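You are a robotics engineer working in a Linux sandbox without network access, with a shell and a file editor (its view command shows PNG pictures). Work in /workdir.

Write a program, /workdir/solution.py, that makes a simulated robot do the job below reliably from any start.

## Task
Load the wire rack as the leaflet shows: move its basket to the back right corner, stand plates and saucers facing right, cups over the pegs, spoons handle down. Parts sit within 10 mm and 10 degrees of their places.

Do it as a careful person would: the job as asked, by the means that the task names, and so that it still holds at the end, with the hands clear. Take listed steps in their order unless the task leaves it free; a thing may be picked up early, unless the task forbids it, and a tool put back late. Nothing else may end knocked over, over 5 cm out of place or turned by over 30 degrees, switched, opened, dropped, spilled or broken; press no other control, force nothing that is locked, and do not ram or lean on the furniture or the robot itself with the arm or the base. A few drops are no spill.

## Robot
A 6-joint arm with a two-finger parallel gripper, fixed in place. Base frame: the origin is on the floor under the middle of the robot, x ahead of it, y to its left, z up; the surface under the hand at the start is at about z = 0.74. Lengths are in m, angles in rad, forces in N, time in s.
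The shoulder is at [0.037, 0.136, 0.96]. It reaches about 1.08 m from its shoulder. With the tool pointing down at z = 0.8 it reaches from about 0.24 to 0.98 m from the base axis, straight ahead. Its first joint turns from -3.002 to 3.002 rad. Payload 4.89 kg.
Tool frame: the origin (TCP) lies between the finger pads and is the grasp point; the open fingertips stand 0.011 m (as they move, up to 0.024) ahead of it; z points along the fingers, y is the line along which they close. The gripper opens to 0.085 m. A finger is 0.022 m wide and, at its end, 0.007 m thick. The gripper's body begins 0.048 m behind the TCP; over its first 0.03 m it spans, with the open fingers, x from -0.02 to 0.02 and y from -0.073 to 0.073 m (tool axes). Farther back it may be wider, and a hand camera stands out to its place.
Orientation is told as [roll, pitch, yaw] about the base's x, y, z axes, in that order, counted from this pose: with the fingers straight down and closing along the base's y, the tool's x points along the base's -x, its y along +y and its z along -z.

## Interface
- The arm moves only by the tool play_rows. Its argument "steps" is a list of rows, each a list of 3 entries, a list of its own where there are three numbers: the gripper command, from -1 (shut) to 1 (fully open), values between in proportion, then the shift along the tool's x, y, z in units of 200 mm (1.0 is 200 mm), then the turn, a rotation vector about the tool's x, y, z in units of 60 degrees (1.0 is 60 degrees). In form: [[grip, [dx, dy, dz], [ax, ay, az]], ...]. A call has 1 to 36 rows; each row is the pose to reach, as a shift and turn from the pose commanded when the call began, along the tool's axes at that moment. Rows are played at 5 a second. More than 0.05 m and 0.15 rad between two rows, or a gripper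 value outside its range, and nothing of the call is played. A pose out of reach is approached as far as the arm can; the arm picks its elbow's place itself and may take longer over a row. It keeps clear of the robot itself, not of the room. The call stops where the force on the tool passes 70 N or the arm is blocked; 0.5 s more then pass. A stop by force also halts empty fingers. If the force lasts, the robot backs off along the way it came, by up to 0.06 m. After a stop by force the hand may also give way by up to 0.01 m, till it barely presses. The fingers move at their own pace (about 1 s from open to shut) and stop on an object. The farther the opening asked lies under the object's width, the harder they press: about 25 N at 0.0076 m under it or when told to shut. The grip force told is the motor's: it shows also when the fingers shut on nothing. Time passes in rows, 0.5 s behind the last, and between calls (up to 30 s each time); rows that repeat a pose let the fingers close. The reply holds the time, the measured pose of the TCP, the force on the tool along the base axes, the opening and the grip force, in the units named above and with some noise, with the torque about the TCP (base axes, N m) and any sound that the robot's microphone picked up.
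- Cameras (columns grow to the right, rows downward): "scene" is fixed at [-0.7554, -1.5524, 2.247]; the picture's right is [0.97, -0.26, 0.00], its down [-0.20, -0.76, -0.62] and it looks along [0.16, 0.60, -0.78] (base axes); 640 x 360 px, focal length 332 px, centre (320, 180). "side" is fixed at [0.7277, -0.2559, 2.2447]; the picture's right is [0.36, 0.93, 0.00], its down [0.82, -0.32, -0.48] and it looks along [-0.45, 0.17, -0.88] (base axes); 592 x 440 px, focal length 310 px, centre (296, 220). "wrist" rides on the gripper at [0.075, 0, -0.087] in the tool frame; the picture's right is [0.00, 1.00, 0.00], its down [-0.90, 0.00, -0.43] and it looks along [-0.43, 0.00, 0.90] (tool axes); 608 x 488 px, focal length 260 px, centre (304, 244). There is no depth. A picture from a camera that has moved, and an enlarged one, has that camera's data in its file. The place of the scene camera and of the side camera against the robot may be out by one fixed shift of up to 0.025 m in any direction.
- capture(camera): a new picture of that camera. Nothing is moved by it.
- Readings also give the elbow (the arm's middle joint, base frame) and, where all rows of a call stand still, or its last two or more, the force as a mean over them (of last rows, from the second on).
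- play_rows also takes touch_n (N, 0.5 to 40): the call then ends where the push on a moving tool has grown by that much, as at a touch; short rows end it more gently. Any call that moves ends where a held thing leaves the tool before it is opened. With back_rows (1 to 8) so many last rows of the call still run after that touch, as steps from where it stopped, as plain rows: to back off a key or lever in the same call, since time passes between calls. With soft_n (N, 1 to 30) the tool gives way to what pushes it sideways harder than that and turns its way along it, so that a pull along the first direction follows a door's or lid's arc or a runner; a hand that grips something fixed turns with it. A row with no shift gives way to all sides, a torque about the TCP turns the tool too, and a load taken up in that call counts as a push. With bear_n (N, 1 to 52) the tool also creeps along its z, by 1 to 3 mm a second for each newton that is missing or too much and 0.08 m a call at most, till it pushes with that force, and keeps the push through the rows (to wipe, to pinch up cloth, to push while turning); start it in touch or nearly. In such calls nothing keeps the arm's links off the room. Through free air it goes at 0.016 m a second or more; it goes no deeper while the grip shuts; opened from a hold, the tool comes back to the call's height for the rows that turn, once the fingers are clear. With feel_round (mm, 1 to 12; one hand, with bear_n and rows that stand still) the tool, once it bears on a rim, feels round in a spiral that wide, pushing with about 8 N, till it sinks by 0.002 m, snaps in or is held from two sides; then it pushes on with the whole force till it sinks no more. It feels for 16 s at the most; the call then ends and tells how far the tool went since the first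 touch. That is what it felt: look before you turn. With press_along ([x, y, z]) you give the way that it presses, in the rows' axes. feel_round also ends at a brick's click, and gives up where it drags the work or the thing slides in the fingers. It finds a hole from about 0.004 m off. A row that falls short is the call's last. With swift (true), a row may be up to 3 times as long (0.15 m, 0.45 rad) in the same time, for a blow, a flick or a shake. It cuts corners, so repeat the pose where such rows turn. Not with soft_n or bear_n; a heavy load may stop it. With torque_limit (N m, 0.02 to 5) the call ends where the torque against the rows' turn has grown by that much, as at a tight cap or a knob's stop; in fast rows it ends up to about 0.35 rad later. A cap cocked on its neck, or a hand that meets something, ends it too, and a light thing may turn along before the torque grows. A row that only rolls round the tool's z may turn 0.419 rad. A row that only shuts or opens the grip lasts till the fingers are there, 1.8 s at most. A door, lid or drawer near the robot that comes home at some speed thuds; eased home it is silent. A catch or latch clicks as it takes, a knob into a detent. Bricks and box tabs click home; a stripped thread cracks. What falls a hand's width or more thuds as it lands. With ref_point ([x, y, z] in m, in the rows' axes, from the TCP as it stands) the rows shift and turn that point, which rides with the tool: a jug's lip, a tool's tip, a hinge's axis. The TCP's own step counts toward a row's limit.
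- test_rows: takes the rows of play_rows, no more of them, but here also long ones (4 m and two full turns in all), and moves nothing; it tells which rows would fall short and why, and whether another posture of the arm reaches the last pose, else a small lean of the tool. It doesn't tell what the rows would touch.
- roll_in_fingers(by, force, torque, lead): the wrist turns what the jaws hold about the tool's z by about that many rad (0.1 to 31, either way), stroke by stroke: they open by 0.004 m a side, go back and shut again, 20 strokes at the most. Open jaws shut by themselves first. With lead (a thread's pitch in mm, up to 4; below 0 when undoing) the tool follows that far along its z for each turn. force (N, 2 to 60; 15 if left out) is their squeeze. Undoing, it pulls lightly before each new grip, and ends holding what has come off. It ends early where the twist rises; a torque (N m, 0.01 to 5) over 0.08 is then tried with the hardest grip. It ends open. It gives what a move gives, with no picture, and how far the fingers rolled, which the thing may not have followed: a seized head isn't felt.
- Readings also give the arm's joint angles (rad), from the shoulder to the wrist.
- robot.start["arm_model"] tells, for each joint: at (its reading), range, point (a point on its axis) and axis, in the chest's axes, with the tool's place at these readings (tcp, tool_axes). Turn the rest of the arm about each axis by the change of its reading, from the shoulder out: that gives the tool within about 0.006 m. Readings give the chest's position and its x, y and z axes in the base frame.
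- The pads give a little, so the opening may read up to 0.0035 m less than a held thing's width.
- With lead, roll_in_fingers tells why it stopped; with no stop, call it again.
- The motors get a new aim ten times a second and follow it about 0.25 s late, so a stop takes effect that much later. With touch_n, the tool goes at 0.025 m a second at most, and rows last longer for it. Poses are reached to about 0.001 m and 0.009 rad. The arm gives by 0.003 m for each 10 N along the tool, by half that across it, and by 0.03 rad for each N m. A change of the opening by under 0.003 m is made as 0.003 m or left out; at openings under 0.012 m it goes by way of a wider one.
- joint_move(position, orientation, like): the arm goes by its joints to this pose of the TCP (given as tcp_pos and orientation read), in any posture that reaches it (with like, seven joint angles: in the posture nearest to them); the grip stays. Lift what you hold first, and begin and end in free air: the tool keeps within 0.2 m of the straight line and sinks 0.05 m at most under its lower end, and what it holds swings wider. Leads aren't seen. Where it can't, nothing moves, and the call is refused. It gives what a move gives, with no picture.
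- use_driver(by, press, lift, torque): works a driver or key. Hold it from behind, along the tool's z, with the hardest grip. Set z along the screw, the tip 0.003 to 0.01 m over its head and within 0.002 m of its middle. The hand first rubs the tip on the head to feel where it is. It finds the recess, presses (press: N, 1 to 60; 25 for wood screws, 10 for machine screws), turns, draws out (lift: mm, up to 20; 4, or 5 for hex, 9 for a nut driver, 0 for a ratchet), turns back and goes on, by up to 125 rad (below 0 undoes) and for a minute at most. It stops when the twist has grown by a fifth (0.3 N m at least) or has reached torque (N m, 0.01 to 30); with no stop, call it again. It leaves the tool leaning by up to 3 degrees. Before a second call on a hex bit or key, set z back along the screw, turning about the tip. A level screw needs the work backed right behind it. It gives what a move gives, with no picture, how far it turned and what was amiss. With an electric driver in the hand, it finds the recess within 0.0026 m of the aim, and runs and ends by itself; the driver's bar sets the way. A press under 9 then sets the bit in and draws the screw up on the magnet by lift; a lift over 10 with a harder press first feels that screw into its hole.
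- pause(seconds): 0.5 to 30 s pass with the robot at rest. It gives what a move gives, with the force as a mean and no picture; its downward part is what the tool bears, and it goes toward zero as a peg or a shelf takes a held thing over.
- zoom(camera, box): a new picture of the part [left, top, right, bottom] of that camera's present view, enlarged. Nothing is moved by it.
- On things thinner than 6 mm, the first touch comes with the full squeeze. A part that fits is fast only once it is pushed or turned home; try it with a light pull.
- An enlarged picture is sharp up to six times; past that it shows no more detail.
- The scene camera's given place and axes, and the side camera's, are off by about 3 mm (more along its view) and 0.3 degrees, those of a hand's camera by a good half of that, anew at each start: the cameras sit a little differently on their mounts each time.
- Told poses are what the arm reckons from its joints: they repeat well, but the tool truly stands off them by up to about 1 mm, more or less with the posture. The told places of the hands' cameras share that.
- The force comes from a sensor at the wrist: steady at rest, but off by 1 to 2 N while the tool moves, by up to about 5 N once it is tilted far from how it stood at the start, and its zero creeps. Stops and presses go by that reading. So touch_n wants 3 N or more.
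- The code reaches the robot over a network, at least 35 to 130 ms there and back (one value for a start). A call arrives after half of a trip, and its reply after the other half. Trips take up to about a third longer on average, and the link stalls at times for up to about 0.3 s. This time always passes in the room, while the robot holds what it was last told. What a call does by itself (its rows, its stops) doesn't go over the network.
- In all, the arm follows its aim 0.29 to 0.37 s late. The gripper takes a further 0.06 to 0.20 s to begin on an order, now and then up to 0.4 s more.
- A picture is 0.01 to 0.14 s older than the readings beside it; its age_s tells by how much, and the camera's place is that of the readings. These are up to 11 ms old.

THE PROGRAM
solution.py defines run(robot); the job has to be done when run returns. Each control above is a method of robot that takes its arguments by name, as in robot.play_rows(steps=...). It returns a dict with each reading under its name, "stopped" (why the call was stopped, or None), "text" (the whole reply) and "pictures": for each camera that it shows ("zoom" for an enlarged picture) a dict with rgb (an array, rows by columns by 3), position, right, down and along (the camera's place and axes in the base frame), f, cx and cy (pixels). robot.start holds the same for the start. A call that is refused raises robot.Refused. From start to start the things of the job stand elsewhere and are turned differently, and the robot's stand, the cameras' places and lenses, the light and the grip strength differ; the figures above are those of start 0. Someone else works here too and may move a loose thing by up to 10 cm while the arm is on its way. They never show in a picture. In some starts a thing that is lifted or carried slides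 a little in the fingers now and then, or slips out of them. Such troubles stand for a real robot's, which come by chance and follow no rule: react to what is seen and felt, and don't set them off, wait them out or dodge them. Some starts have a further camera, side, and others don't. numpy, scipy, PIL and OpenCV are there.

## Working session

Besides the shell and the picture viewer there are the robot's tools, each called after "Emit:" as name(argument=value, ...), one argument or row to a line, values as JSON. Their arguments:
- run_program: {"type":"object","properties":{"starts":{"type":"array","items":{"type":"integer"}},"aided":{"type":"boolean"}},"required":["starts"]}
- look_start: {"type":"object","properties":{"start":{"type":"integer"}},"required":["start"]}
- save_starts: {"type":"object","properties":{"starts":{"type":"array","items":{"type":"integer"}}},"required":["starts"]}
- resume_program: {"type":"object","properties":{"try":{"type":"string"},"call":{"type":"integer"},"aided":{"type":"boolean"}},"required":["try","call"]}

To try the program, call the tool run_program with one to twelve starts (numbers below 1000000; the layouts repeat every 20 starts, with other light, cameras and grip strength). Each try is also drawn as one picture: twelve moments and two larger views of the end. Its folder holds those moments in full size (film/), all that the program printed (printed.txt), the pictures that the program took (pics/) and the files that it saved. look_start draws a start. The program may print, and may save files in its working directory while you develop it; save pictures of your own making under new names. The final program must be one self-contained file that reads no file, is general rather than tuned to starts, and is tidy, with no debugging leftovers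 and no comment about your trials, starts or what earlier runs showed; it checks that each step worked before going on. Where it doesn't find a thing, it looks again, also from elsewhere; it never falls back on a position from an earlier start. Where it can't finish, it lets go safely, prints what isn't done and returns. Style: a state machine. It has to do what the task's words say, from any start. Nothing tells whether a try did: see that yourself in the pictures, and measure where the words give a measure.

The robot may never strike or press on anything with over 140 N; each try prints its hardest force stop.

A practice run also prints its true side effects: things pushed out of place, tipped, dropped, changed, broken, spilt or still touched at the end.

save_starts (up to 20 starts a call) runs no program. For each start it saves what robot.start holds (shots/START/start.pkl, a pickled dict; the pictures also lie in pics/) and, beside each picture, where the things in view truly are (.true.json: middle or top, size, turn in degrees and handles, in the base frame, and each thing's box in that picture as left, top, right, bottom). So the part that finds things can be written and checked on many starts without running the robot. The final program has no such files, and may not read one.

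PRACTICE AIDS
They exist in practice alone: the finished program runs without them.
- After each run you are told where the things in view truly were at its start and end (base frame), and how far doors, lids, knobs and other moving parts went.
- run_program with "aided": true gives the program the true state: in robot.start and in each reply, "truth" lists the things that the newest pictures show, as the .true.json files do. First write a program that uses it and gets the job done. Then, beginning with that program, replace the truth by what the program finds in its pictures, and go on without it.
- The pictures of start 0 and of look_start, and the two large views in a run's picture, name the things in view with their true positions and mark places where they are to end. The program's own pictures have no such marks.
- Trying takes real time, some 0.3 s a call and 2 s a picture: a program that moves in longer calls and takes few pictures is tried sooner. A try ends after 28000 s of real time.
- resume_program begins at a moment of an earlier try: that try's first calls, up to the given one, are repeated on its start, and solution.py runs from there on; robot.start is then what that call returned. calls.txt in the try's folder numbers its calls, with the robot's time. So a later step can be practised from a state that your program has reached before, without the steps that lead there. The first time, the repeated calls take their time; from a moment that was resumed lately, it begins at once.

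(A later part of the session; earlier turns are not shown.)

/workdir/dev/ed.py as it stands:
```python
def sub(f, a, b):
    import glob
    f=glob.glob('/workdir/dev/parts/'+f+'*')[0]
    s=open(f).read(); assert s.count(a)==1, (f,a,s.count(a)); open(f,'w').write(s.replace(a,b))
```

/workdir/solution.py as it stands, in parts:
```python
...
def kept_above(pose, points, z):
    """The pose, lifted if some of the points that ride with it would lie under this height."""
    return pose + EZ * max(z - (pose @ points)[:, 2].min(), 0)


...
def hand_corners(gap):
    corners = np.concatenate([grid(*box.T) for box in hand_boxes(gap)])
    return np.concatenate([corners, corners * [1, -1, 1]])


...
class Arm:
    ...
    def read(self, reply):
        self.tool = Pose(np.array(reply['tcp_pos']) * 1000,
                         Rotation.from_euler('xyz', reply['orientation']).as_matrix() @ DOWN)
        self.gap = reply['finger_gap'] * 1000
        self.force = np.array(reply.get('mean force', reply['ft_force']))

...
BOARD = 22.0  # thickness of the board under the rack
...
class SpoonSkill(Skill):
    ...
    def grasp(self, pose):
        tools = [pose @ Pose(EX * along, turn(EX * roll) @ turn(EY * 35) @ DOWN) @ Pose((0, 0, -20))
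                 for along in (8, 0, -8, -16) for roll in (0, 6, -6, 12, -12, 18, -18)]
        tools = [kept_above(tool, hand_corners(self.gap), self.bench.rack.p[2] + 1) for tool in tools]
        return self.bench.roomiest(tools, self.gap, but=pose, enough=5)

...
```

```bash
cd /workdir; cat dev/parts/20_vision.py dev/parts/30_rack.py dev/parts/40_parts.py
```

```text
# ---------------------------------------------------------------- pictures and outline fitting

HOLE = 8.9  # half the width of a hole in the basket's lid


class View:
    """A picture of the hand's camera, with the camera's and the tool's pose."""

    def __init__(self, picture, tool, gap, mount):
        self.rgb = cv2.GaussianBlur(picture['rgb'].astype(np.float32), (0, 0), 0.7)
        axes = np.column_stack([picture['right'], picture['down'], picture['along']])
        self.told = Pose(np.array(picture['position']) * 1000, Rotation.from_matrix(axes).as_matrix())
        self.camera = self.told.nudged(mount)
        self.f, self.centre = picture['f'], np.array([picture['cx'], picture['cy']])
        self.size = np.array(self.rgb.shape[1::-1])
        self.tool, self.gap, self.channels = tool, gap, {}
        self.window = None  # the pose of a hole, if what lies under it shows only through it

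    def project(self, points):
        """Pixels of the points, and how many pixels a millimetre makes there."""
        local = (points - self.camera.p) @ self.camera.R
        scale = self.f / np.maximum(local[..., 2], 1.0)
        return self.centre + local[..., :2] * scale[..., None], scale

    def sees(self, points):
        """Whether the points are in the picture, and hidden neither by the hand nor beside the window."""
        pixels = self.project(points)[0]
        seen = np.all((pixels > 3) & (pixels < self.size - 3), -1)
        eye = self.tool.inv @ self.camera.p
        ray = self.tool.inv @ points - eye
        for face in (12.0, -12.0):
            share = (face - eye[0]) / np.minimum(ray[..., 0], -1e-6)
            y = abs(eye[1] + share * ray[..., 1]) - self.gap / 2
            z = eye[2] + share * ray[..., 2]
            back = finger_reach(self.gap) - z
            seen &= ~((share < 1) & (back > -2) & ((y > -2) | (z < -48)) & (y < 16 + 0.7 * back))
        if self.window:
            local, eye = self.window.inv @ points, self.window.inv @ self.camera.p
            crossing = local + (eye - local) * local[..., 2:] / (local[..., 2:] - eye[2])
            seen &= (local[..., 2] > 0) | (abs(crossing).max(-1) < HOLE - 0.7)
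        return seen

    def channel(self, name, blur=0):
        """A measure of brightness or colour for each pixel, free of exposure and colour cast."""
        if blur and (name, blur) not in self.channels:
            self.channels[name, blur] = cv2.GaussianBlur(self.channel(name), (0, 0), blur)
        if (name, blur) not in self.channels:
            few = self.rgb[::4, ::4].reshape(-1, 3)
            grey = few[few.min(1) > 0.6 * few.max(1)]
            grey = grey if len(grey) > 200 else few
            white = grey[grey[:, 1] >= np.percentile(grey[:, 1], 90)].mean(0)
            r, g, b = np.moveaxis(self.rgb / np.maximum(white, 20), -1, 0)
            self.channels[name, 0] = CHANNELS[name](r, g, b).astype(np.float32)
        return self.channels[name, blur]

    def sample(self, name, pixels, blur=0):
        return map_coordinates(self.channel(name, blur), np.moveaxis(pixels[..., ::-1] - 0.5, -1, 0),
                               order=1, mode='nearest')


def sharp_edges(image):
    """Complex numbers: the size tells that a sharp edge is there, the angle is twice that of its normal."""
    down, right = np.gradient(image)
    slope = np.hypot(down, right)
    sharp = np.tanh(np.maximum(slope - cv2.GaussianBlur(slope, (0, 0), 3), 0) / 0.008)
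    return sharp * np.exp(2j * np.arctan2(down, right))


CHANNELS = {
    'light': lambda r, g, b: np.log(np.minimum(np.minimum(r, g), b) + 0.15),
    'busy': lambda r, g, b: np.tanh(6 * np.hypot(*np.gradient(CHANNELS['light'](r, g, b)))),
    'upright edges': lambda r, g, b: sharp_edges(CHANNELS['light'](r, g, b)).real,
    'slanted edges': lambda r, g, b: sharp_edges(CHANNELS['light'](r, g, b)).imag,
    'plain': lambda r, g, b: np.minimum(np.minimum(r, g), b),
    'white': lambda r, g, b: np.clip(np.minimum(np.minimum(r, g), b) * 2.5, 0, 1),
    'red': lambda r, g, b: np.clip((r - 1.4 * g) / (r + g + 0.1) * 4, 0, 1),
    'teal': lambda r, g, b: np.clip((np.minimum(g, b) - r) / (r + g + 0.1) * 6, 0, 1),
    'yellow': lambda r, g, b: np.clip((g - b) / (g + b + 0.1) * 2, 0, 1),
    'blue': lambda r, g, b: (b - r) / (b + r + 0.1) * 2 - 0.5 * np.log(r + 0.15),
    'pale': lambda r, g, b: (b - g) / (b + g + 0.1) * 2,
}


def mean_seen(values, seen):
    """Mean of the seen values along the last axis, drawn toward 0 where few are seen."""
    return (values * seen).sum(-1) / np.maximum(seen.sum(-1), seen.shape[-1] / 2)


class Patch:
    """Points on a thing at which a channel is high, or low if the weight is negative."""

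    def __init__(self, channel, points, weight=1.0):
        self.channel, self.points, self.weight = channel, points, weight

    def score(self, view, pose, shifts, step):
        points = pose @ self.points + shifts[:, None]
        return self.weight * mean_seen(view.sample(self.channel, view.project(points)[0]), view.sees(points))


class Marks:
    """Samples along lines that show on a thing, in the thing's own frame.

    A line with a width is a stripe in which the channel is high. One without is an edge, with
    the channel high on the side that `across` points to, or on either side if not `signed`.
    """

    def __init__(self, channel, points, along, across=None, width=0.0, signed=True, least=0.12):
        self.channel, self.points, self.along = channel, points, unit(along)
        self.across = np.cross(EZ, self.along) if across is None else unit(across)
        self.width, self.signed, self.least = width, signed, least

    @classmethod
    def straight(cls, channel, segments, spacing, **kind):
        points, along = zip(*(stroke(a, b, spacing) for a, b in segments))
        return cls(channel, np.concatenate(points), np.concatenate(along), **kind)

    def shown(self, view, pose, points):
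        """The samples' pixels, their lines' normals in the picture and the scale there."""
        pixels, scale = view.project(points)
        normal = unit(view.project(points + self.along @ pose.R.T)[0] - pixels)[..., ::-1] * [1, -1]
        if self.signed and not self.width:
            side = view.project(points + self.across @ pose.R.T)[0] - pixels
            normal *= np.where((side * normal).sum(-1, keepdims=True) < 0, -1, 1)
        return pixels, normal, scale[..., None]

    def strength(self, view, pixels, normal, scale, blur=0):
        """How strongly the line shows at these pixels."""
        def at(offset):
            return view.sample(self.channel, pixels + normal * offset, blur)

        reach = 1.5 + blur
        if not self.width:
            step = at(reach) - at(-reach)
            return step if self.signed else abs(step)
        inner = np.maximum(self.width / 2 * scale - 1.2 - blur, 0)
        rise, fall = at(-inner) - at(-inner - 2 * reach), at(inner) - at(inner + 2 * reach)
        return 0.75 * np.minimum(rise, fall) + 0.25 * np.maximum(rise, fall) * (rise * fall > 0)

    def score(self, view, pose, shifts, step):
        points = pose @ self.points + shifts[:, None]
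        blur = round(min(step * view.project(pose.p + shifts.mean(0))[1] / 3, 5))
        strength = self.strength(view, *self.shown(view, pose, points), blur)
        return mean_seen(np.tanh(np.maximum(strength, 0) / (1.5 * self.least)), view.sees(points))

    def match(self, view, pose, reach):
        """The number of seen samples; those with a line near them; its pixel, normal and scale."""
        points, offsets = pose @ self.points, np.linspace(-reach, reach, 41)
        pixels, normal, scale = self.shown(view, pose, points)
        trials = pixels[:, None] + normal[:, None] * (offsets * scale)[..., None]
        strength = self.strength(view, trials, normal[:, None], scale[:, None])
        middle = strength[:, 1:-1]
        peaks = middle * (middle >= strength[:, :-2]) * (middle >= strength[:, 2:]) * (middle > self.least)
        best = np.argmax(peaks * (1 - 0.5 * (offsets[1:-1] / reach) ** 2), 1) + 1
        seen = view.sees(points)
        found = seen & (peaks.max(1, initial=0) > 0)
        return seen.sum(), self.points[found], trials[found, best[found]], normal[found], scale[found, 0]


class Contour(Marks):
    """Edges that are told from reflections and clutter by their sharpness and direction."""

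    def score(self, view, pose, shifts, step):
        points = pose @ self.points + shifts[:, None]
        pixels, normal, scale = self.shown(view, pose, points)
        blur, (nx, ny) = max(round(step * scale.mean() / 3), 1), np.moveaxis(normal, -1, 0)
        along = (view.sample('upright edges', pixels, blur) * (nx * nx - ny * ny)
                 + view.sample('slanted edges', pixels, blur) * 2 * nx * ny)
        return (along * view.sees(points)).sum(-1) / 12


def misfit(view, pose, matches):
    """How far, in mm, matched samples lie from their lines in the picture."""
    _, points, target, normal, scale = matches
    return ((view.project(pose @ points)[0] - target) * normal).sum(1) / scale


def search(views, looks, poses, shifts, step, count=1, apart=20):
    """The best few of all shifts of all poses, as (score, pose), no two with shifts near each other.

    `looks(eye)` gives the thing's marks and patches as seen from a point in its frame.
    """
    scores = np.array([sum(item.score(view, pose, shifts, step) for view in views
                           for item in looks((pose + shifts.mean(0)).inv @ view.camera.p))
                       for pose in poses]) / len(views)
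    top, found = scores.max(0), []
    while len(found) < count and np.isfinite(top.max()):
        best = top.argmax()
        found.append((top[best], poses[scores[:, best].argmax()] + shifts[best]))
        top[np.linalg.norm(shifts - shifts[best], axis=1) < apart] = -np.inf
    return found


def choose(views, looks, poses):
    """The pose that scores best as it is."""
    return search(views, looks, poses, np.zeros((1, 3)), 0)[0][1]


def solve(residuals, values, slack, outlier):
    """Least squares that discounts residuals beyond `outlier` and draws each value toward 0."""
    for _ in range(4):
        errors = residuals(values)
        slopes = np.column_stack([(residuals(values + step) - errors) / 0.01 for step in np.eye(len(values)) * 0.01])
        weighted = slopes.T / (1 + (errors / outlier) ** 2)
        values = values - np.linalg.solve(weighted @ slopes + np.diag(4 / slack ** 2),
                                          weighted @ errors + 4 * values / slack ** 2)
    return values


def fit(views, outline, pose, slack, reaches=(4, 2.5, 1.5)):
    """Fit a thing's pose to the views; return it with the share of its outline that agrees.

    `outline(eye)` gives the thing's marks as seen from a point in its frame; `slack` tells how
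    freely it may shift along and turn about its axes.
    """
    def matches(now, reach):
        return [(view, marks.match(view, now, reach))
                for view in views for marks in outline(now.inv @ view.camera.p)]

    def residuals(six):
        now = pose.nudged(six)
        return np.concatenate([misfit(view, now, m) for view, m in found])

    six = np.zeros(6)
    for reach in reaches:
        found = matches(pose.nudged(six), reach)
        six = solve(residuals, six, np.maximum(slack, 1e-3), reach / 4)
    found = matches(pose.nudged(six), 1.5)
    return pose.nudged(six), (abs(residuals(six)) < 0.8).sum() / max(sum(m[0] for _, m in found), 20)


def best_fit(views, outline, found, slack, reaches):
    """Fit each pose that a search found; return the one that agrees best, and how well."""
    return max((fit(views, outline, pose, slack, reaches) for _, pose in found), key=lambda item: item[1])
# ---------------------------------------------------------------- the rack

WIRE_PITCH = 18.0
FLOOR, MID_RAIL, RIM = 18.3, 53.0, 88.0
TINE_ROWS, TINE_BAR, TINE_TOP, TINE_LEAN = (-24.0, -92.0), 32.5, 104.0, 0.09
TINES = 148.4 - 31.0 * np.arange(7)
FLOOR_WIRES = [[(-125, y, FLOOR), (125, y, FLOOR)] for y in span(162, WIRE_PITCH)]
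FRAME_WIRES = (
    [[(x, -165, 15), (x, 165, 15)] for x in (-128, -45, 45, 128)]
    + [[(x, -175, z), (x, 175, z)] for x in (-140, 140) for z in (MID_RAIL, RIM)]
    + [[(-135, y, z), (135, y, z)] for y in (-180, 180) for z in (MID_RAIL, RIM)]
    + [[(x, -50, TINE_BAR), (x, 155, TINE_BAR)] for x in TINE_ROWS]
    + [[(x, y, TINE_BAR), (x, y + TINE_LEAN * (TINE_TOP - TINE_BAR), TINE_TOP)]
       for x in TINE_ROWS for y in TINES])
FLOOR_MARKS = Marks.straight('light', FLOOR_WIRES, 20, width=3.6, least=0.2)
FRAME_MARKS = Marks.straight('light', FRAME_WIRES, 16, width=4.0, least=0.2)
RACK_HANDLE = [Patch('teal', grid([-143], span(45, 10), [RIM]), 0.4),
               Patch('teal', grid([-143], [-66, -58, 58, 66], [RIM]), -0.4)]
RUNNERS = grid(span(130, 6), [-187, 187], [4, 14, 24])
SPOON_RAILS = [grid(span(6, 3) + x, span(99, 3) - 315, [top]) for x, top in ((-137, 12), (-41.5, 7))]
RACK_HULL = np.concatenate([stroke(a, b, 4)[0] + EZ * 2 for a, b in FRAME_WIRES]
                           + [stroke(a, b, 8)[0] for a, b in FLOOR_WIRES] + [RUNNERS, *SPOON_RAILS])


def rack_outline(eye):
    return [FLOOR_MARKS, FRAME_MARKS]


def rack_looks(eye):
    return [FLOOR_MARKS, FRAME_MARKS, FRAME_MARKS, *RACK_HANDLE]


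def search_rack(view, board_z):
    """Rough pose of the rack: from the even pitch of its floor wires, then from all its wires."""
    cell, count = 3.0, 384
    middle = view.camera.p[:2] - view.tool.x[:2] * 150
    axis = (np.arange(count) - count / 2) * cell
    ground = grid(middle[0] + axis, middle[1] + axis, [board_z + FLOOR])
    flat = view.sample('light', view.project(ground)[0]).reshape(count, count)
    flat = np.clip(flat - cv2.GaussianBlur(flat, (0, 0), 3), -0.15, 0.15) * view.sees(ground).reshape(count, count)
    best = (0, 0, 0)
    for yaw in range(0, 180, 2):
        phase = (ground @ turn(EZ * yaw)[:, 1]).reshape(count, count) * 2 * np.pi / WIRE_PITCH
        waves = [cv2.blur(flat * wave(phase), (40, 40)) for wave in (np.cos, np.sin)]
        power = cv2.blur(np.hypot(*waves), (60, 60))
        best = max(best, (power.max(), yaw, power.argmax()))
    spot = ground[best[2]] - EZ * FLOOR
    pose = level(spot, heading(spot) + wrap(best[1] - heading(spot), 180))
    pose = fit([view], lambda eye: [FLOOR_MARKS], pose, (0, 10, 5, 0, 0, 3), (9, 6, 4, 2))[0]
    return fit([view], rack_outline, recount_wires([view], pose, 6), (10, 10, 5, 0, 0, 3))


def recount_wires(views, rack, most):
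    """Slide a pose that fits the floor wires along them, and across them by whole wires, to fit the rest."""
    shifts = grid(span(15 * most, 2), span(most, 1) * WIRE_PITCH, [0]) @ rack.R.T
    return search(views, rack_looks, [rack], shifts, 2)[0][1]


def calibrate(views, rack):
    """Fit the rack and the camera's true seat on the hand together, from differing views."""
    def apply(values):
        for view in views:
            view.camera = view.told.nudged(values[:6])
        return rack @ level(values[6:9], values[9])

    def residuals(values):
        pose = apply(values)
        return np.concatenate([misfit(view, pose, m) for view, m in found])

    values = np.zeros(10)
    for stage, reach in enumerate((8, 7, 6, 4, 3, 4, 3, 2, 1.5)):
        if stage == 5:
            values[6:9] = rack.inv @ recount_wires(views, apply(values), 3).p
        pose = apply(values)
        found = [(view, marks.match(view, pose, reach)) for view in views for marks in (FLOOR_MARKS, FRAME_MARKS)]
        values = solve(residuals, values, np.array([4, 4, 4, 0.4, 0.4, 0.4, 100, 100, 20, 5]), reach / 4)
    return apply(values), values[:6]
# ---------------------------------------------------------------- the parts

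def toward(eye):
    """Rotation about z that points the x axis at the eye."""
    return turn(EZ * heading(eye))


def circle_marks(channel, points, side=1, **kind):
    """Marks on a circle round the z axis, with the channel high outside (side 1) or inside (-1)."""
    return Marks(channel, points, np.cross(EZ, points), side * points * [1, 1, 0], **kind)


class Basket:
    """The origin is in the middle of the lid, y runs along the row of holes."""
    name, width, sure = 'basket', (9, 15), 0.45
    height, holes = 81.0, (66.0, 28.0, -28.0, -66.0)
    grasp = Pose((0, 0, 33), DOWN)
    standing, held = (8, 8, 1, 0, 0, 6), (4, 2, 8, 2, 8, 3)

    def __init__(self):
        def sides(x, y, inset):
            corners = [(-x, -y), (-x, y), (x, y), (x, -y), (-x, -y)]
            return [np.array([(*a, 0), (*b, 0)]) + np.outer([1, -1], unit(np.append(np.subtract(b, a), 0))) * inset
                    for a, b in zip(corners, corners[1:])]

        self.marks = [
            Marks.straight('light', [side + EY * y for y in self.holes for side in sides(HOLE, HOLE, 2)], 3.4),
            Marks.straight('light', sides(26.2, 85, 3), 12, signed=False)]
        self.patches = [Patch('white', grid([-18, 18], [-75, -47, -20, 20, 47, 75], [0])),
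                        Patch('white', grid([-3, 3], self.holes, [0]), -1),
                        Patch('teal', grid(span(18, 9), [0], [41]))]
        self.hull = np.concatenate([grid(span(26, 4), span(85, 5), [0]),
                                    grid([-26, 26], span(85, 5), range(-80, 0, 8)),
                                    grid(span(26, 4), [-85, 85], range(-80, 0, 8)),
                                    grid(span(26, 4), [-6, 6], [33, 43]),
                                    grid([-26, -17, 17, 26], [-6, 6], range(3, 33, 5))])

    def outline(self, eye):
        return self.marks

    def looks(self, eye):
        return self.patches

    def error(self, pose, goal):
        return (np.linalg.norm(pose.p - goal.p),
                max(abs(wrap(heading((goal.inv @ pose).x), 180)), angle_between(pose.z, goal.z)))


class Dish:
    """The origin is in the middle, z points out of the face and y is up when it stands."""
    width, sure = (2.5, 6.5), 0.3
    standing, held = (5, 5, 5, 8, 5, 0), (5, 8, 2, 5, 3, 0)

    def __init__(self, name, radius, wall, ring, ring_channel, rim_channel, slot_offset):
        self.name, self.radius, self.wall, self.slot_offset = name, radius, np.radians(wall), slot_offset
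        self.ring_channel, self.rim_channel = ring_channel, rim_channel
        self.ring, self.rim = arc(ring, 5.6, count=60), arc(radius - 1.3, 5.8, count=60)
        self.grasp = Pose((0, radius, 6.5), turn(EX * (wall - 90)) @ DOWN) @ Pose((0, 0, -1))
        self.hull = np.concatenate([arc(radius * share, z, count=100)
                                    for share, z in ((1, 7), (1, 4), (0.88, 1), (0.76, -3), (0.64, -7.5))])

    def ring_marks(self, eye, ring):
        face = EZ * np.cos(self.wall) - unit(ring * [1, 1, 0]) * np.sin(self.wall)
        return circle_marks(self.ring_channel, ring[(unit(eye - ring) * face).sum(1) > 0.2], width=1.8)

    def outline(self, eye):
        along = np.cross(EZ, self.rim)
        out = unit(np.cross(along, eye - self.rim))
        out *= np.sign((out * self.rim * [1, 1, 0]).sum(1))[:, None]
        return [self.ring_marks(eye, self.ring),
                Marks(self.rim_channel, self.rim + 1.7 * out, along, signed=False, least=0.1)]

    def looks(self, eye):
        return [circle_marks(self.ring_channel, self.ring[1:30:2], width=1.8)]

    def error(self, pose, goal):
        return np.linalg.norm(pose.p - goal.p), angle_between(pose.z, goal.z)


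def on_edge(p, lean):
    """A dish that faces along -y, its top leaning toward +y."""
    return Pose(p, turn(EX * (90 - lean)))


def top_up(pose):
    """The same dish with its y axis pointing as far up as it can."""
    across = unit(np.cross(EZ, pose.z))
    return Pose(pose.p, np.column_stack([across, np.cross(pose.z, across), pose.z]))


class Cup:
    """The origin is in the middle of the mouth, z points to the base."""
    name, width, sure = 'cup', (44, 57), 0.45
    height, grasp = 60.0, Pose((0, 0, 44), DOWN)
    standing, seated, held = (8, 8, 2, 0, 0, 0), (8, 8, 5, 8, 8, 0), (4, 1.5, 8, 0.7, 5, 0)
    hull = np.concatenate([arc(r, z) for r, z in ((28, 0), (27.5, 15), (26.5, 30), (25, 42), (23.5, 52),
                                                  (20, 60), (13, 60), (6, 60))])

    def outline(self, eye):
        R = toward(eye)
        return [circle_marks('plain', arc(19.0, 60, -110, 110, 28) @ R.T, side=-1, least=0.1),
                circle_marks('plain', arc(19.0, 60, 110, 250, 12) @ R.T, signed=False, least=0.08),
                circle_marks('red', arc(28.2, 1, -70, 70, 12) @ R.T, side=-1, least=0.2)]

    def looks(self, eye):
        base = arc(14, 60, count=8)
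        return [Patch('red', arc(25, 15, count=12)), Patch('white', base, 0.7), Patch('red', base, -0.7)]

    def error(self, pose, goal):
        return np.linalg.norm(pose @ (0, 0, 30) - goal @ (0, 0, 30)), angle_between(pose.z, goal.z)


class Spoon:
    """The origin is halfway along the spoon, x points to the bowl and z out of its hollow."""
    name, width, sure, sure_upright = 'spoon', (4.5, 9.5), 0.55, 0.62
    tip, bowl = np.array([-66.5, 0, 0]), np.array([45.4, 0, 0.8])
    bowl_grasp = Pose((62.5, 0, -2.4), np.column_stack([EY, -EZ, -EX]))
    standing, lying = (6, 6, 0, 0, 0, 5), (6, 6, 6, 0, 4, 5)
    upright, leaning = (2, 6, 6, 25, 8, 8), (2, 6, 6, 25, 0.3, 0.3)

    def __init__(self):
        def sides(along):
            half = np.interp(along, [-62, -44, -28, -12, 0, 14, 24], [5.2, 4.9, 4.3, 3.4, 2.9, 2.6, 3.1])
            return np.concatenate([np.column_stack([along, side * half, 0 * along]) for side in (1, -1)])

        self.stem = sides(np.array([-62, -54, -46, -38, -30, -22, -14, -6, 2, 8, 12, 16, 20, 23.0]))
        neck = sides(np.arange(-14, 24, 2.0))
        self.neck = [Contour('light', neck, np.tile(EX, (len(neck), 1)), signed=False),
                     Patch('busy', np.concatenate([neck * [1, 0.5, 1], neck[::2] * EX]), -1)]
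        self.joint = grid(np.arange(27.6, 32, 0.4), span(2, 0.4), [0.8])
        self.end = arc(5, 0, 120, 240, 5) - EX * 61.5
        circle, size = arc(1, 0, -160, 160, 36), np.array([21.1, 13.9, 0])
        self.shell = np.concatenate([self.bowl + circle * size * share - EZ * 6.8 * (1 - share ** 2.2)
                                     for share in np.linspace(1, 0.1, 10)])
        self.rim_along = np.cross(EZ, circle) * size
        self.inside = Patch('busy', np.concatenate([self.bowl + circle * [18.5, 11.5, 0],
                                                    self.bowl + circle[::2] * [15, 8, 0]]), -1.5)
        self.hull = np.concatenate([self.stem, self.end, self.shell[:36], self.shell[144:180]])

    def edges(self, eye, stem, least):
        """The sides of the stem, and of the bowl its rim or its bulge, whichever stands out farther."""
        out = np.cross(self.rim_along, eye - self.bowl) * np.sign(eye[2] - self.bowl[2])
        bowl = self.shell[np.argmax(self.shell @ out.T, 0)]
        return [Contour('light', bowl, self.rim_along, signed=False, least=least),
                Contour('light', stem, np.tile(EX, (len(stem), 1)), signed=False, least=least)]

    def outline(self, eye):
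        end = Contour('light', self.end, np.cross(EZ, self.end + EX * 61.5), signed=False, least=0.1)
        return self.edges(eye, self.stem, 0.1) + [end]

    def top_outline(self, eye):
        """What shows above the basket's lid."""
        return self.edges(eye, self.stem[self.stem[:, 0] > 10], 0.04)

    def top_looks(self, eye):
        return self.top_outline(eye) + [self.inside]

    def looks(self, eye):
        """The bowl alone, round its own middle."""
        return [Contour('light', self.shell[:36:2] - self.bowl, self.rim_along[::2])]

    def joint_step(self, view, pose):
        """How sharply the stem ends in the bowl: it does so on the hollow side only."""
        profile = view.sample('light', view.project(pose @ self.joint)[0]).reshape(-1, 11).mean(1)
        return abs(np.diff(profile, 2)).max()

    def error(self, pose, goal):
        return np.linalg.norm(pose @ (0, 0, -1.2) - goal.p), np.linalg.norm(turn_of(goal.R.T @ pose.R))


BASKET, CUP, SPOON = Basket(), Cup(), Spoon()
PLATE, SAUCER = Dish('plate', 75, 21, 69.5, 'blue', 'light', -5.5), Dish('saucer', 65, 25, 59.3, 'pale', 'yellow', -4.0)
SEAT = 20.0  # height at which things stand on the rack's floor
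BASKET_FLOOR = 77.7  # below the lid
AT_LID = SPOON.tip + EX * BASKET_FLOOR  # the point of a standing spoon that is level with the lid
IN_HOLE = Pose(R=np.column_stack([EZ, -EY, EX])) @ Pose(-AT_LID)  # bowl up, hollow to the back
```

```bash
cd /workdir; cat dev/parts/50_arm.py dev/parts/55_bench.py dev/parts/70_machine.py
```

```text
# ---------------------------------------------------------------- the arm

SHOULDER = np.array([60.0, 0.0, 960.0])  # on the first joint's axis
SIDE_OFFSET, WRIST_LINK, HAND_LENGTH = 134.0, 100.0, 242.0
MOST_STRETCH = 800.0
WRIST_RANGE = 168.0
TOUCH = 3.5  # N


class Trouble(Exception):
    """A step did not go as planned."""


def arm_heading(p):
    """The first joint's angle with the hand over this point."""
    p = p - SHOULDER
    return heading(p) - np.degrees(np.arcsin(min(SIDE_OFFSET / np.hypot(p[0], p[1]), 1)))


def within_reach(tool):
    """The pose, drawn toward the base if the arm would have to stretch too far for it."""
    wrist = tool.p - tool.z * HAND_LENGTH
    plane = turn(EZ * arm_heading(wrist))
    link = unit(np.cross(tool.z, plane[:, 1]))
    out, _, up = (wrist - link * np.sign(link @ plane[:, 0]) * WRIST_LINK - SHOULDER) @ plane
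    return tool - plane[:, 0] * max(out - np.sqrt(max(MOST_STRETCH ** 2 - up ** 2, 0)), 0)


def lean_and_yaw(tool):
    """Split a tool pose into a lean and a yaw, the yaw counted within the wrist's range."""
    lean = swing(-EZ, tool.z)
    middle = arm_heading(tool.p)
    return turn_of(lean), middle + wrap(heading(-(lean.T @ tool.x)) - middle)


def wrist_allows(tool):
    return abs(lean_and_yaw(tool)[1] - arm_heading(tool.p)) < WRIST_RANGE


class Arm:
    """Moves the tool through poses and takes pictures with the hand's camera."""

    def __init__(self, robot):
        self.robot, self.opening, self.mount = robot, 85.0, np.zeros(6)
        self.read(robot.start)
        self.whole = self.view_of(robot.start['pictures']['wrist'])
        self.seat = self.tool.inv @ self.whole.told

    def read(self, reply):
        self.tool = Pose(np.array(reply['tcp_pos']) * 1000,
                         Rotation.from_euler('xyz', reply['orientation']).as_matrix() @ DOWN)
        self.gap = reply['finger_gap'] * 1000
        self.force = np.array(reply.get('mean force', reply['ft_force']))

    def path(self, waypoints, step, turn_step):
        poses, start = [], self.tool
        for end in waypoints:
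            (lean0, yaw0), (lean1, yaw1) = lean_and_yaw(start), lean_and_yaw(end)
            turning = np.linalg.norm(lean1 - lean0) + abs(yaw1 - yaw0)
            count = max(1, int(np.ceil(max(np.linalg.norm(end.p - start.p) / step, turning / turn_step))))
            for t in np.arange(1, count + 1) / count:
                poses.append(Pose(start.p + t * (end.p - start.p), turn(lean0 + t * (lean1 - lean0))
                                  @ turn(EZ * (yaw0 + t * (yaw1 - yaw0))) @ DOWN))
            start = end
        return poses or [start]

    def rows(self, poses, origin):
        grip = float(np.clip(self.opening / 85 * 2 - 1, -1, 1))
        steps = [origin.inv @ pose for pose in poses]
        return [[grip, list(step.p / 200), list(turn_of(step.R) / 60)] for step in steps]

    def move(self, *waypoints, gap=None, step=40, turn_step=7.5, rest=1, touch=None):
        """Go through the waypoints; with `touch` (N), stop at a touch and return True then."""
        self.opening = self.opening if gap is None else gap
        poses, origin = self.path(waypoints, step, turn_step), self.tool
        poses += poses[-1:] * rest
        guard = {'touch_n': touch} if touch else {}
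        for first in range(0, len(poses), 36):
            part = poses[first:first + 36]
            reply = self.robot.play_rows(steps=self.rows(part, origin), **guard)
            self.read(reply)
            origin, why = part[-1], reply['stopped']
            if why and 'left the tool' in why:
                self.move(rest=3)
                raise Trouble('it slipped out of the fingers')
            if why and touch and 'force' in why:
                return True
            if why or np.linalg.norm(self.tool.p - origin.p) > 12:
                raise Trouble(why or 'a pose is out of reach')
        return False

    def weigh(self):
        """The force on the tool at rest."""
        self.read(self.robot.pause(seconds=0.5))
        return self.force

    def feel(self, goal, step, free):
        """Go toward the goal till something holds the tool back; return whether something did.

        `free` is the force on the tool in free air. A touch counts if its push lasts at rest, or
        if it comes again at the same spot.
        """
        last = None
        for _ in range(10):
            if not self.move(goal, step=step, touch=TOUCH):
                return False
            again = last is not None and np.linalg.norm(self.tool.p - last) < 1
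            if np.linalg.norm(self.weigh() - free) > 2 or again:
                return True
            last = self.tool.p
        raise Trouble('the hand keeps brushing something')

    def view_of(self, picture):
        return View(picture, self.tool, self.gap, self.mount)

    def picture(self, target=None, width=None):
        """A picture from here: whole, or enlarged to show `width` mm round the target."""
        if width is None:
            return self.view_of(self.robot.capture(camera='wrist')['pictures']['wrist'])
        local = (self.tool @ self.seat).inv @ target
        scale, size = self.whole.f / max(local[2], 30), self.whole.size
        half = size / 2 * np.clip(width * scale / size[1], 1 / 6, 0.9)
        middle = np.clip(self.whole.centre + local[:2] * scale, half, size - half)
        box = [int(value) for value in (*(middle - half), *(middle + half))]
        return self.view_of(self.robot.zoom(camera='wrist', box=box)['pictures']['zoom'])

    def aimed(self, eye, target, yaw):
        """The tool's pose with the camera at `eye`, leaning just enough to see the target."""
        upright = turn(EZ * yaw) @ DOWN
        sight = unit(target - eye)
        local = sight @ upright
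        wanted = np.array([np.clip(local[0] / local[2], -0.25, 0.05), np.clip(local[1] / local[2], -0.45, 0.45), 1])
        R = swing(upright @ wanted, sight) @ upright
        return Pose(eye - R @ self.seat.p, R)
# ---------------------------------------------------------------- what is known of the bench

TABLE_Z = 740.0
BOARD = 22.0  # thickness of the board under the rack
SAFE = 188.0  # height that clears all that stands in or beside the rack


class Place:
    """Where the leaflet wants one part, in the rack's frame, and what is known to be there."""

    def __init__(self, label, skill, where, holder=None):
        self.label, self.skill, self.where = label, skill, where
        self.holder = holder  # the place of the part that this one stands in
        self.left = None  # the pose in which a part was let go here
        self.thing = None  # the pose in which it was last seen here
        self.good, self.checked, self.tries = False, False, 0


class Load:
    """The part in the hand: its pose in the tool's frame, where the tool took it, and the way out."""

    def __init__(self, part, pose, source, way):
        self.part, self.pose, self.source, self.way = part, pose, source, way
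        self.as_gripped, self.troubles = pose, 0


class Bench:
    """The arm, the rack and the things round it."""

    def __init__(self, robot):
        self.arm = Arm(robot)
        self.rack, self.places, self.loose, self.load = None, [], {}, None

    @property
    def yaw(self):
        return heading(self.rack.x)

    def obstacles(self, but=None):
        """Points on all that is known to stand about, except the thing at the pose `but`."""
        things = [(place.skill.part, place.thing) for place in self.places if place.thing]
        things += [(part, pose) for part, poses in self.loose.items() for pose in poses]
        return np.concatenate([self.rack @ RACK_HULL] + [
            pose @ part.hull for part, pose in things if but is None or distance(pose, but) > 15])

    def roomiest(self, tools, gap, but=None, enough=8):
        """The first of the tool poses with enough room round the hand, else the one with the most."""
        points, best, most = self.obstacles(but), None, 0.5
        for tool in filter(wrist_allows, tools):
            room = min(clearance(tool + EZ * lift, gap, points) for lift in (0, 20))
            if room >= enough:
                return tool
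            if room > most:
                best, most = tool, room
        if best is None:
            raise Trouble('there is no room for the hand')
        return best

    def raised(self, tool):
        """The pose lifted till the hand and its load are over everything."""
        points = hand_corners(self.arm.gap)
        if self.load:
            points = np.concatenate([points, self.load.pose @ self.load.part.hull])
        return within_reach(kept_above(tool, points, self.rack.p[2] + SAFE))

    def travel(self, tool, gap=None):
        """Go up, over and down to a pose."""
        start, end = self.raised(self.arm.tool), self.raised(tool)
        if angle_between(start.z, end.z) > 30:
            start, end = start + EZ * 20, end + EZ * 20
        if self.load:
            self.arm.move(start, end, tool, step=25, turn_step=6)
            return
        if distance(start, self.arm.tool) > 1:
            self.arm.move(start, rest=0)
        self.arm.move(end, tool, gap=gap)

    def look(self, eye, target, width=None, yaw=0):
        """A picture from `eye` of `target`, both in the rack's frame."""
        eye, target = self.rack @ eye, self.rack @ target
        self.travel(within_reach(self.arm.aimed(eye, target, self.yaw + yaw)))
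        return self.arm.picture(target, width)

    def survey(self):
        """Find the rack, and learn from it how the camera sits on the hand."""
        arm, bearing = self.arm, heading(self.arm.tool.p)
        arm.move(arm.tool + EZ * max(TABLE_Z + 400 - arm.tool.p[2], 0), rest=0)
        for angle, reach in ((bearing / 2, 430), (bearing, 480), (0, 520), (-30, 430), (35, 400)):
            way = level((0, 0, TABLE_Z), angle)
            arm.move(arm.aimed(way @ (reach, 0, 590), way @ (reach + 250, 0, 0), angle), gap=85)
            self.rack, agreement = search_rack(arm.picture(), TABLE_Z + BOARD)
            if agreement < 0.28 or not 400 < np.hypot(*self.rack.p[:2]) < 900:
                continue
            views = [self.look(eye, (0, eye[1] * -0.2, 20), yaw=yaw) for eye, yaw in (
                ((0, 70, 330), -90), ((-50, 230, 340), 0), ((-60, 0, 350), 0),
                ((-50, -230, 330), 0), ((0, -70, 330), 90))]
            self.rack, arm.mount = calibrate(views, self.rack)
            if fit(views, lambda eye: [FRAME_MARKS], self.rack, (1, 1, 0, 0, 0, 1))[1] > 0.2:
                return
        self.rack = None
        raise Trouble('it is not to be seen')

    def follow_rack(self):
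        """Take up a small shift of the rack."""
        pose, agreement = fit([self.arm.picture()], rack_outline, self.rack, (2, 2, 0, 0, 0, 0.5), (5, 3, 2, 1.5))
        if agreement > 0.15:
            self.rack = pose
# ---------------------------------------------------------------- the state machine

MOST_TRIES = 8  # for one place
EMPTY = 1.5  # opening of fingers that hold nothing


def leaflet(bench):
    """The places in the leaflet's order; the outer spoons go first, which leaves room for the hand."""
    plate, saucer = DishSkill(bench, PLATE), DishSkill(bench, SAUCER)
    cup, spoon = CupSkill(bench, CUP), SpoonSkill(bench, SPOON)
    basket = Place('basket', BasketSkill(bench, BASKET), Pose((104, -85, SEAT + BASKET.height)))
    return (
        [basket]
        + [Place(f'plate {k + 1}', plate, on_edge((-58, TINES[k] - 3.5, 98), 13)) for k in range(3)]
        + [Place(f'saucer {k + 1}', saucer, on_edge((-58, TINES[k + 3] - 6, 87), 13)) for k in range(3)]
        + [Place(f'cup {k + 1}', cup, Pose((x, y, SEAT)))
           for k, (x, y) in enumerate([(85, 126), (85, 36), (5, -126), (-85, -126)])]
        + [Place(f'spoon {k + 1}', spoon, basket.where @ Pose(EY * BASKET.holes[k]) @ IN_HOLE, basket)
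           for k in (0, 3, 1, 2)])


class Loader:
    """Each state is a method that does its step and returns the next state, or None at the end."""

    def __init__(self, robot):
        self.bench = Bench(robot)
        self.arm, self.refused = self.bench.arm, robot.Refused
        self.places = self.bench.places = leaflet(self.bench)
        self.place = self.target = None

    def run(self):
        after_trouble = {self.survey: self.report, self.let_go: self.choose,
                         self.check: self.choose, self.finish: self.report}
        state = self.survey
        while state:
            try:
                state = state()
            except (Trouble, self.refused) as trouble:
                print(f'{self.place.label if self.place else "rack"}: {trouble}')
                state = after_trouble.get(state, self.recover)

    def survey(self):
        self.bench.survey()
        return self.choose

    def choose(self):
        """Take the first place that is not in order; when there is none, look them all over."""
        for self.place in self.places:
            if not self.place.good and self.place.tries < MOST_TRIES:
                self.place.tries += 1
                return self.check_holder if self.place.holder else self.find
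        for self.place in self.places:
            if self.place.thing and not self.place.checked:
                return self.check
        return self.finish

    def check_holder(self):
        holder = self.place.holder
        self.examine(holder)
        if not holder.thing:
            self.place.tries += 2
            raise Trouble(f'the {holder.label} is not there to take it')
        return self.find if holder.good or holder.tries >= MOST_TRIES else self.choose

    def find(self):
        """The thing to pick: the one that sits badly in the place, or else a loose one."""
        skill, self.target = self.place.skill, self.place.thing
        if self.target:
            return self.pick
        placed = [place.thing for place in self.places if place.thing]
        for attempt in range(3):
            found = [pose for pose in skill.find(attempt) if all(distance(pose, other) > 15 for other in placed)]
            self.bench.loose[skill.part] = found
            if found:
                self.target = found.pop(0)
                return self.pick
        self.place.tries += 3
        raise Trouble('none is to be seen')

    def pick(self):
        for place in self.places:
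            place.checked = False
        self.place.skill.pick(self.target)
        self.place.thing = self.place.left = None
        return self.lift

    def lift(self):
        self.place.skill.lift()
        return self.put

    def put(self):
        self.place.skill.put(self.place)
        return self.check

    def check(self):
        self.place.checked = True
        if self.place.left:
            self.examine(self.place)
        return self.choose

    def examine(self, place):
        """Measure the thing in the place; look from elsewhere before it counts as missing or as moved."""
        skill, settled = place.skill, place.good
        strict = not settled and place.tries <= MOST_TRIES / 2
        found, good = [], False
        for attempt in range(2):
            found = skill.examine(place, attempt) or found
            good = bool(found) and skill.sits_well(found[0], place, strict)
            if good or found and not settled:
                break
        place.thing, place.good = found[0] if found else None, good

    def recover(self):
        """What is still held gets one more try, and is then put back."""
        load = self.bench.load
        if load and self.arm.gap > EMPTY:
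            load.troubles += 1
            if load.troubles == 1 and distance(self.arm.tool, load.source) > 20:
                return self.put
            if load.troubles <= 2:
                return self.put_back
        return self.let_go

    def put_back(self):
        self.place.skill.put_back()
        return self.let_go

    def let_go(self):
        if self.bench.load:
            self.place.skill.release(self.place, max(self.place.skill.gap, min(self.arm.gap + 12, 85)))
        self.arm.move(self.bench.raised(self.arm.tool), step=15)
        return self.check

    def finish(self):
        self.arm.move(self.bench.raised(self.arm.tool + EZ * 80))
        return self.report

    def report(self):
        undone = [place.label for place in self.places if not place.good]
        print('Not done: ' + ', '.join(undone) if undone else 'The rack is loaded.')


def run(robot):
    Loader(robot).run()
```

```bash
cd /workdir; python3 - <<'EOF'
exec(open('/workdir/dev/ed.py').read())
sub('60', """        tools = [kept_above(tool, hand_corners(self.gap), self.bench.rack.p[2] + 1) for tool in tools]
""", """        board = self.bench.rack.p[2]
        ground = board if pose.p[2] > board - 6 else board - BOARD
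        tools = [kept_above(tool, hand_corners(self.gap), ground + 1) for tool in tools]
""")
sub('40', "'spoon', (4.5, 9.5), 0.55, 0.62", "'spoon', (4.5, 9.5), 0.6, 0.62")
EOF
for c in light busy plain white red teal yellow blue pale; do echo $c $(grep -c "'$c'" dev/parts/*.py | awk -F: '{s+=$2} END {print s}'); done
awk 'length>120' dev/parts/*.py; python3 dev/build.py logger.py trace.py; wc -l solution.py; cat dev/build.py; cat dev/logger.py | head -80
```

```text
light 16
busy 3
plain 3
white 4
red 3
teal 4
yellow 2
blue 2
pale 2
1525 solution.py
"""python3 dev/build.py [extra.py ...]: dev/sol.py = parts; solution.py = parts + extras"""
import glob, sys
src = '\n\n'.join(open(f).read().strip('\n') + '\n' for f in sorted(glob.glob('/workdir/dev/parts/*.py')))
open('/workdir/dev/sol.py', 'w').write(src)
if len(sys.argv) > 1:
    open('/workdir/solution.py', 'w').write('\n\n'.join([src] + [open('/workdir/dev/' + f).read() for f in sys.argv[1:] if f != 'final']))
import pickle as _pickle, sys as _sys, traceback as _tb
LOG = []
class _Spy:
    def __init__(s, robot): s._r = robot; s.start = robot.start; s.Refused = robot.Refused; s.truth = robot.start.get('truth'); s.t = 0; s.n = 0
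    def __getattr__(s, name):
        f = getattr(s._r, name)
        def call(**kw):
            r = f(**kw); s.truth = r.get('truth', s.truth); s.t = r.get('t', s.t); s.n += 1; return r
        return call
_view_of = Arm.view_of
def _logged(self, picture):
    import inspect
    tag = getattr(self, 'tag', None) or '/'.join(f.function for f in inspect.stack()[1:6] if f.function not in ('picture', 'run', '<listcomp>', 'look'))
    LOG.append(dict(tag=tag, picture=dict(picture, rgb=cv2.imencode('.png', picture['rgb'])[1]), tool=(self.tool.p, self.tool.R), gap=self.gap, mount=self.mount,
                    truth=getattr(self.robot, 'truth', None), n=getattr(self.robot, 'n', 0)))
    return _view_of(self, picture)
Arm.view_of = _logged
def save_log(): _pickle.dump(LOG, open('log.pkl', 'wb'))
np.set_printoptions(precision=1, suppress=True, linewidth=160)
```

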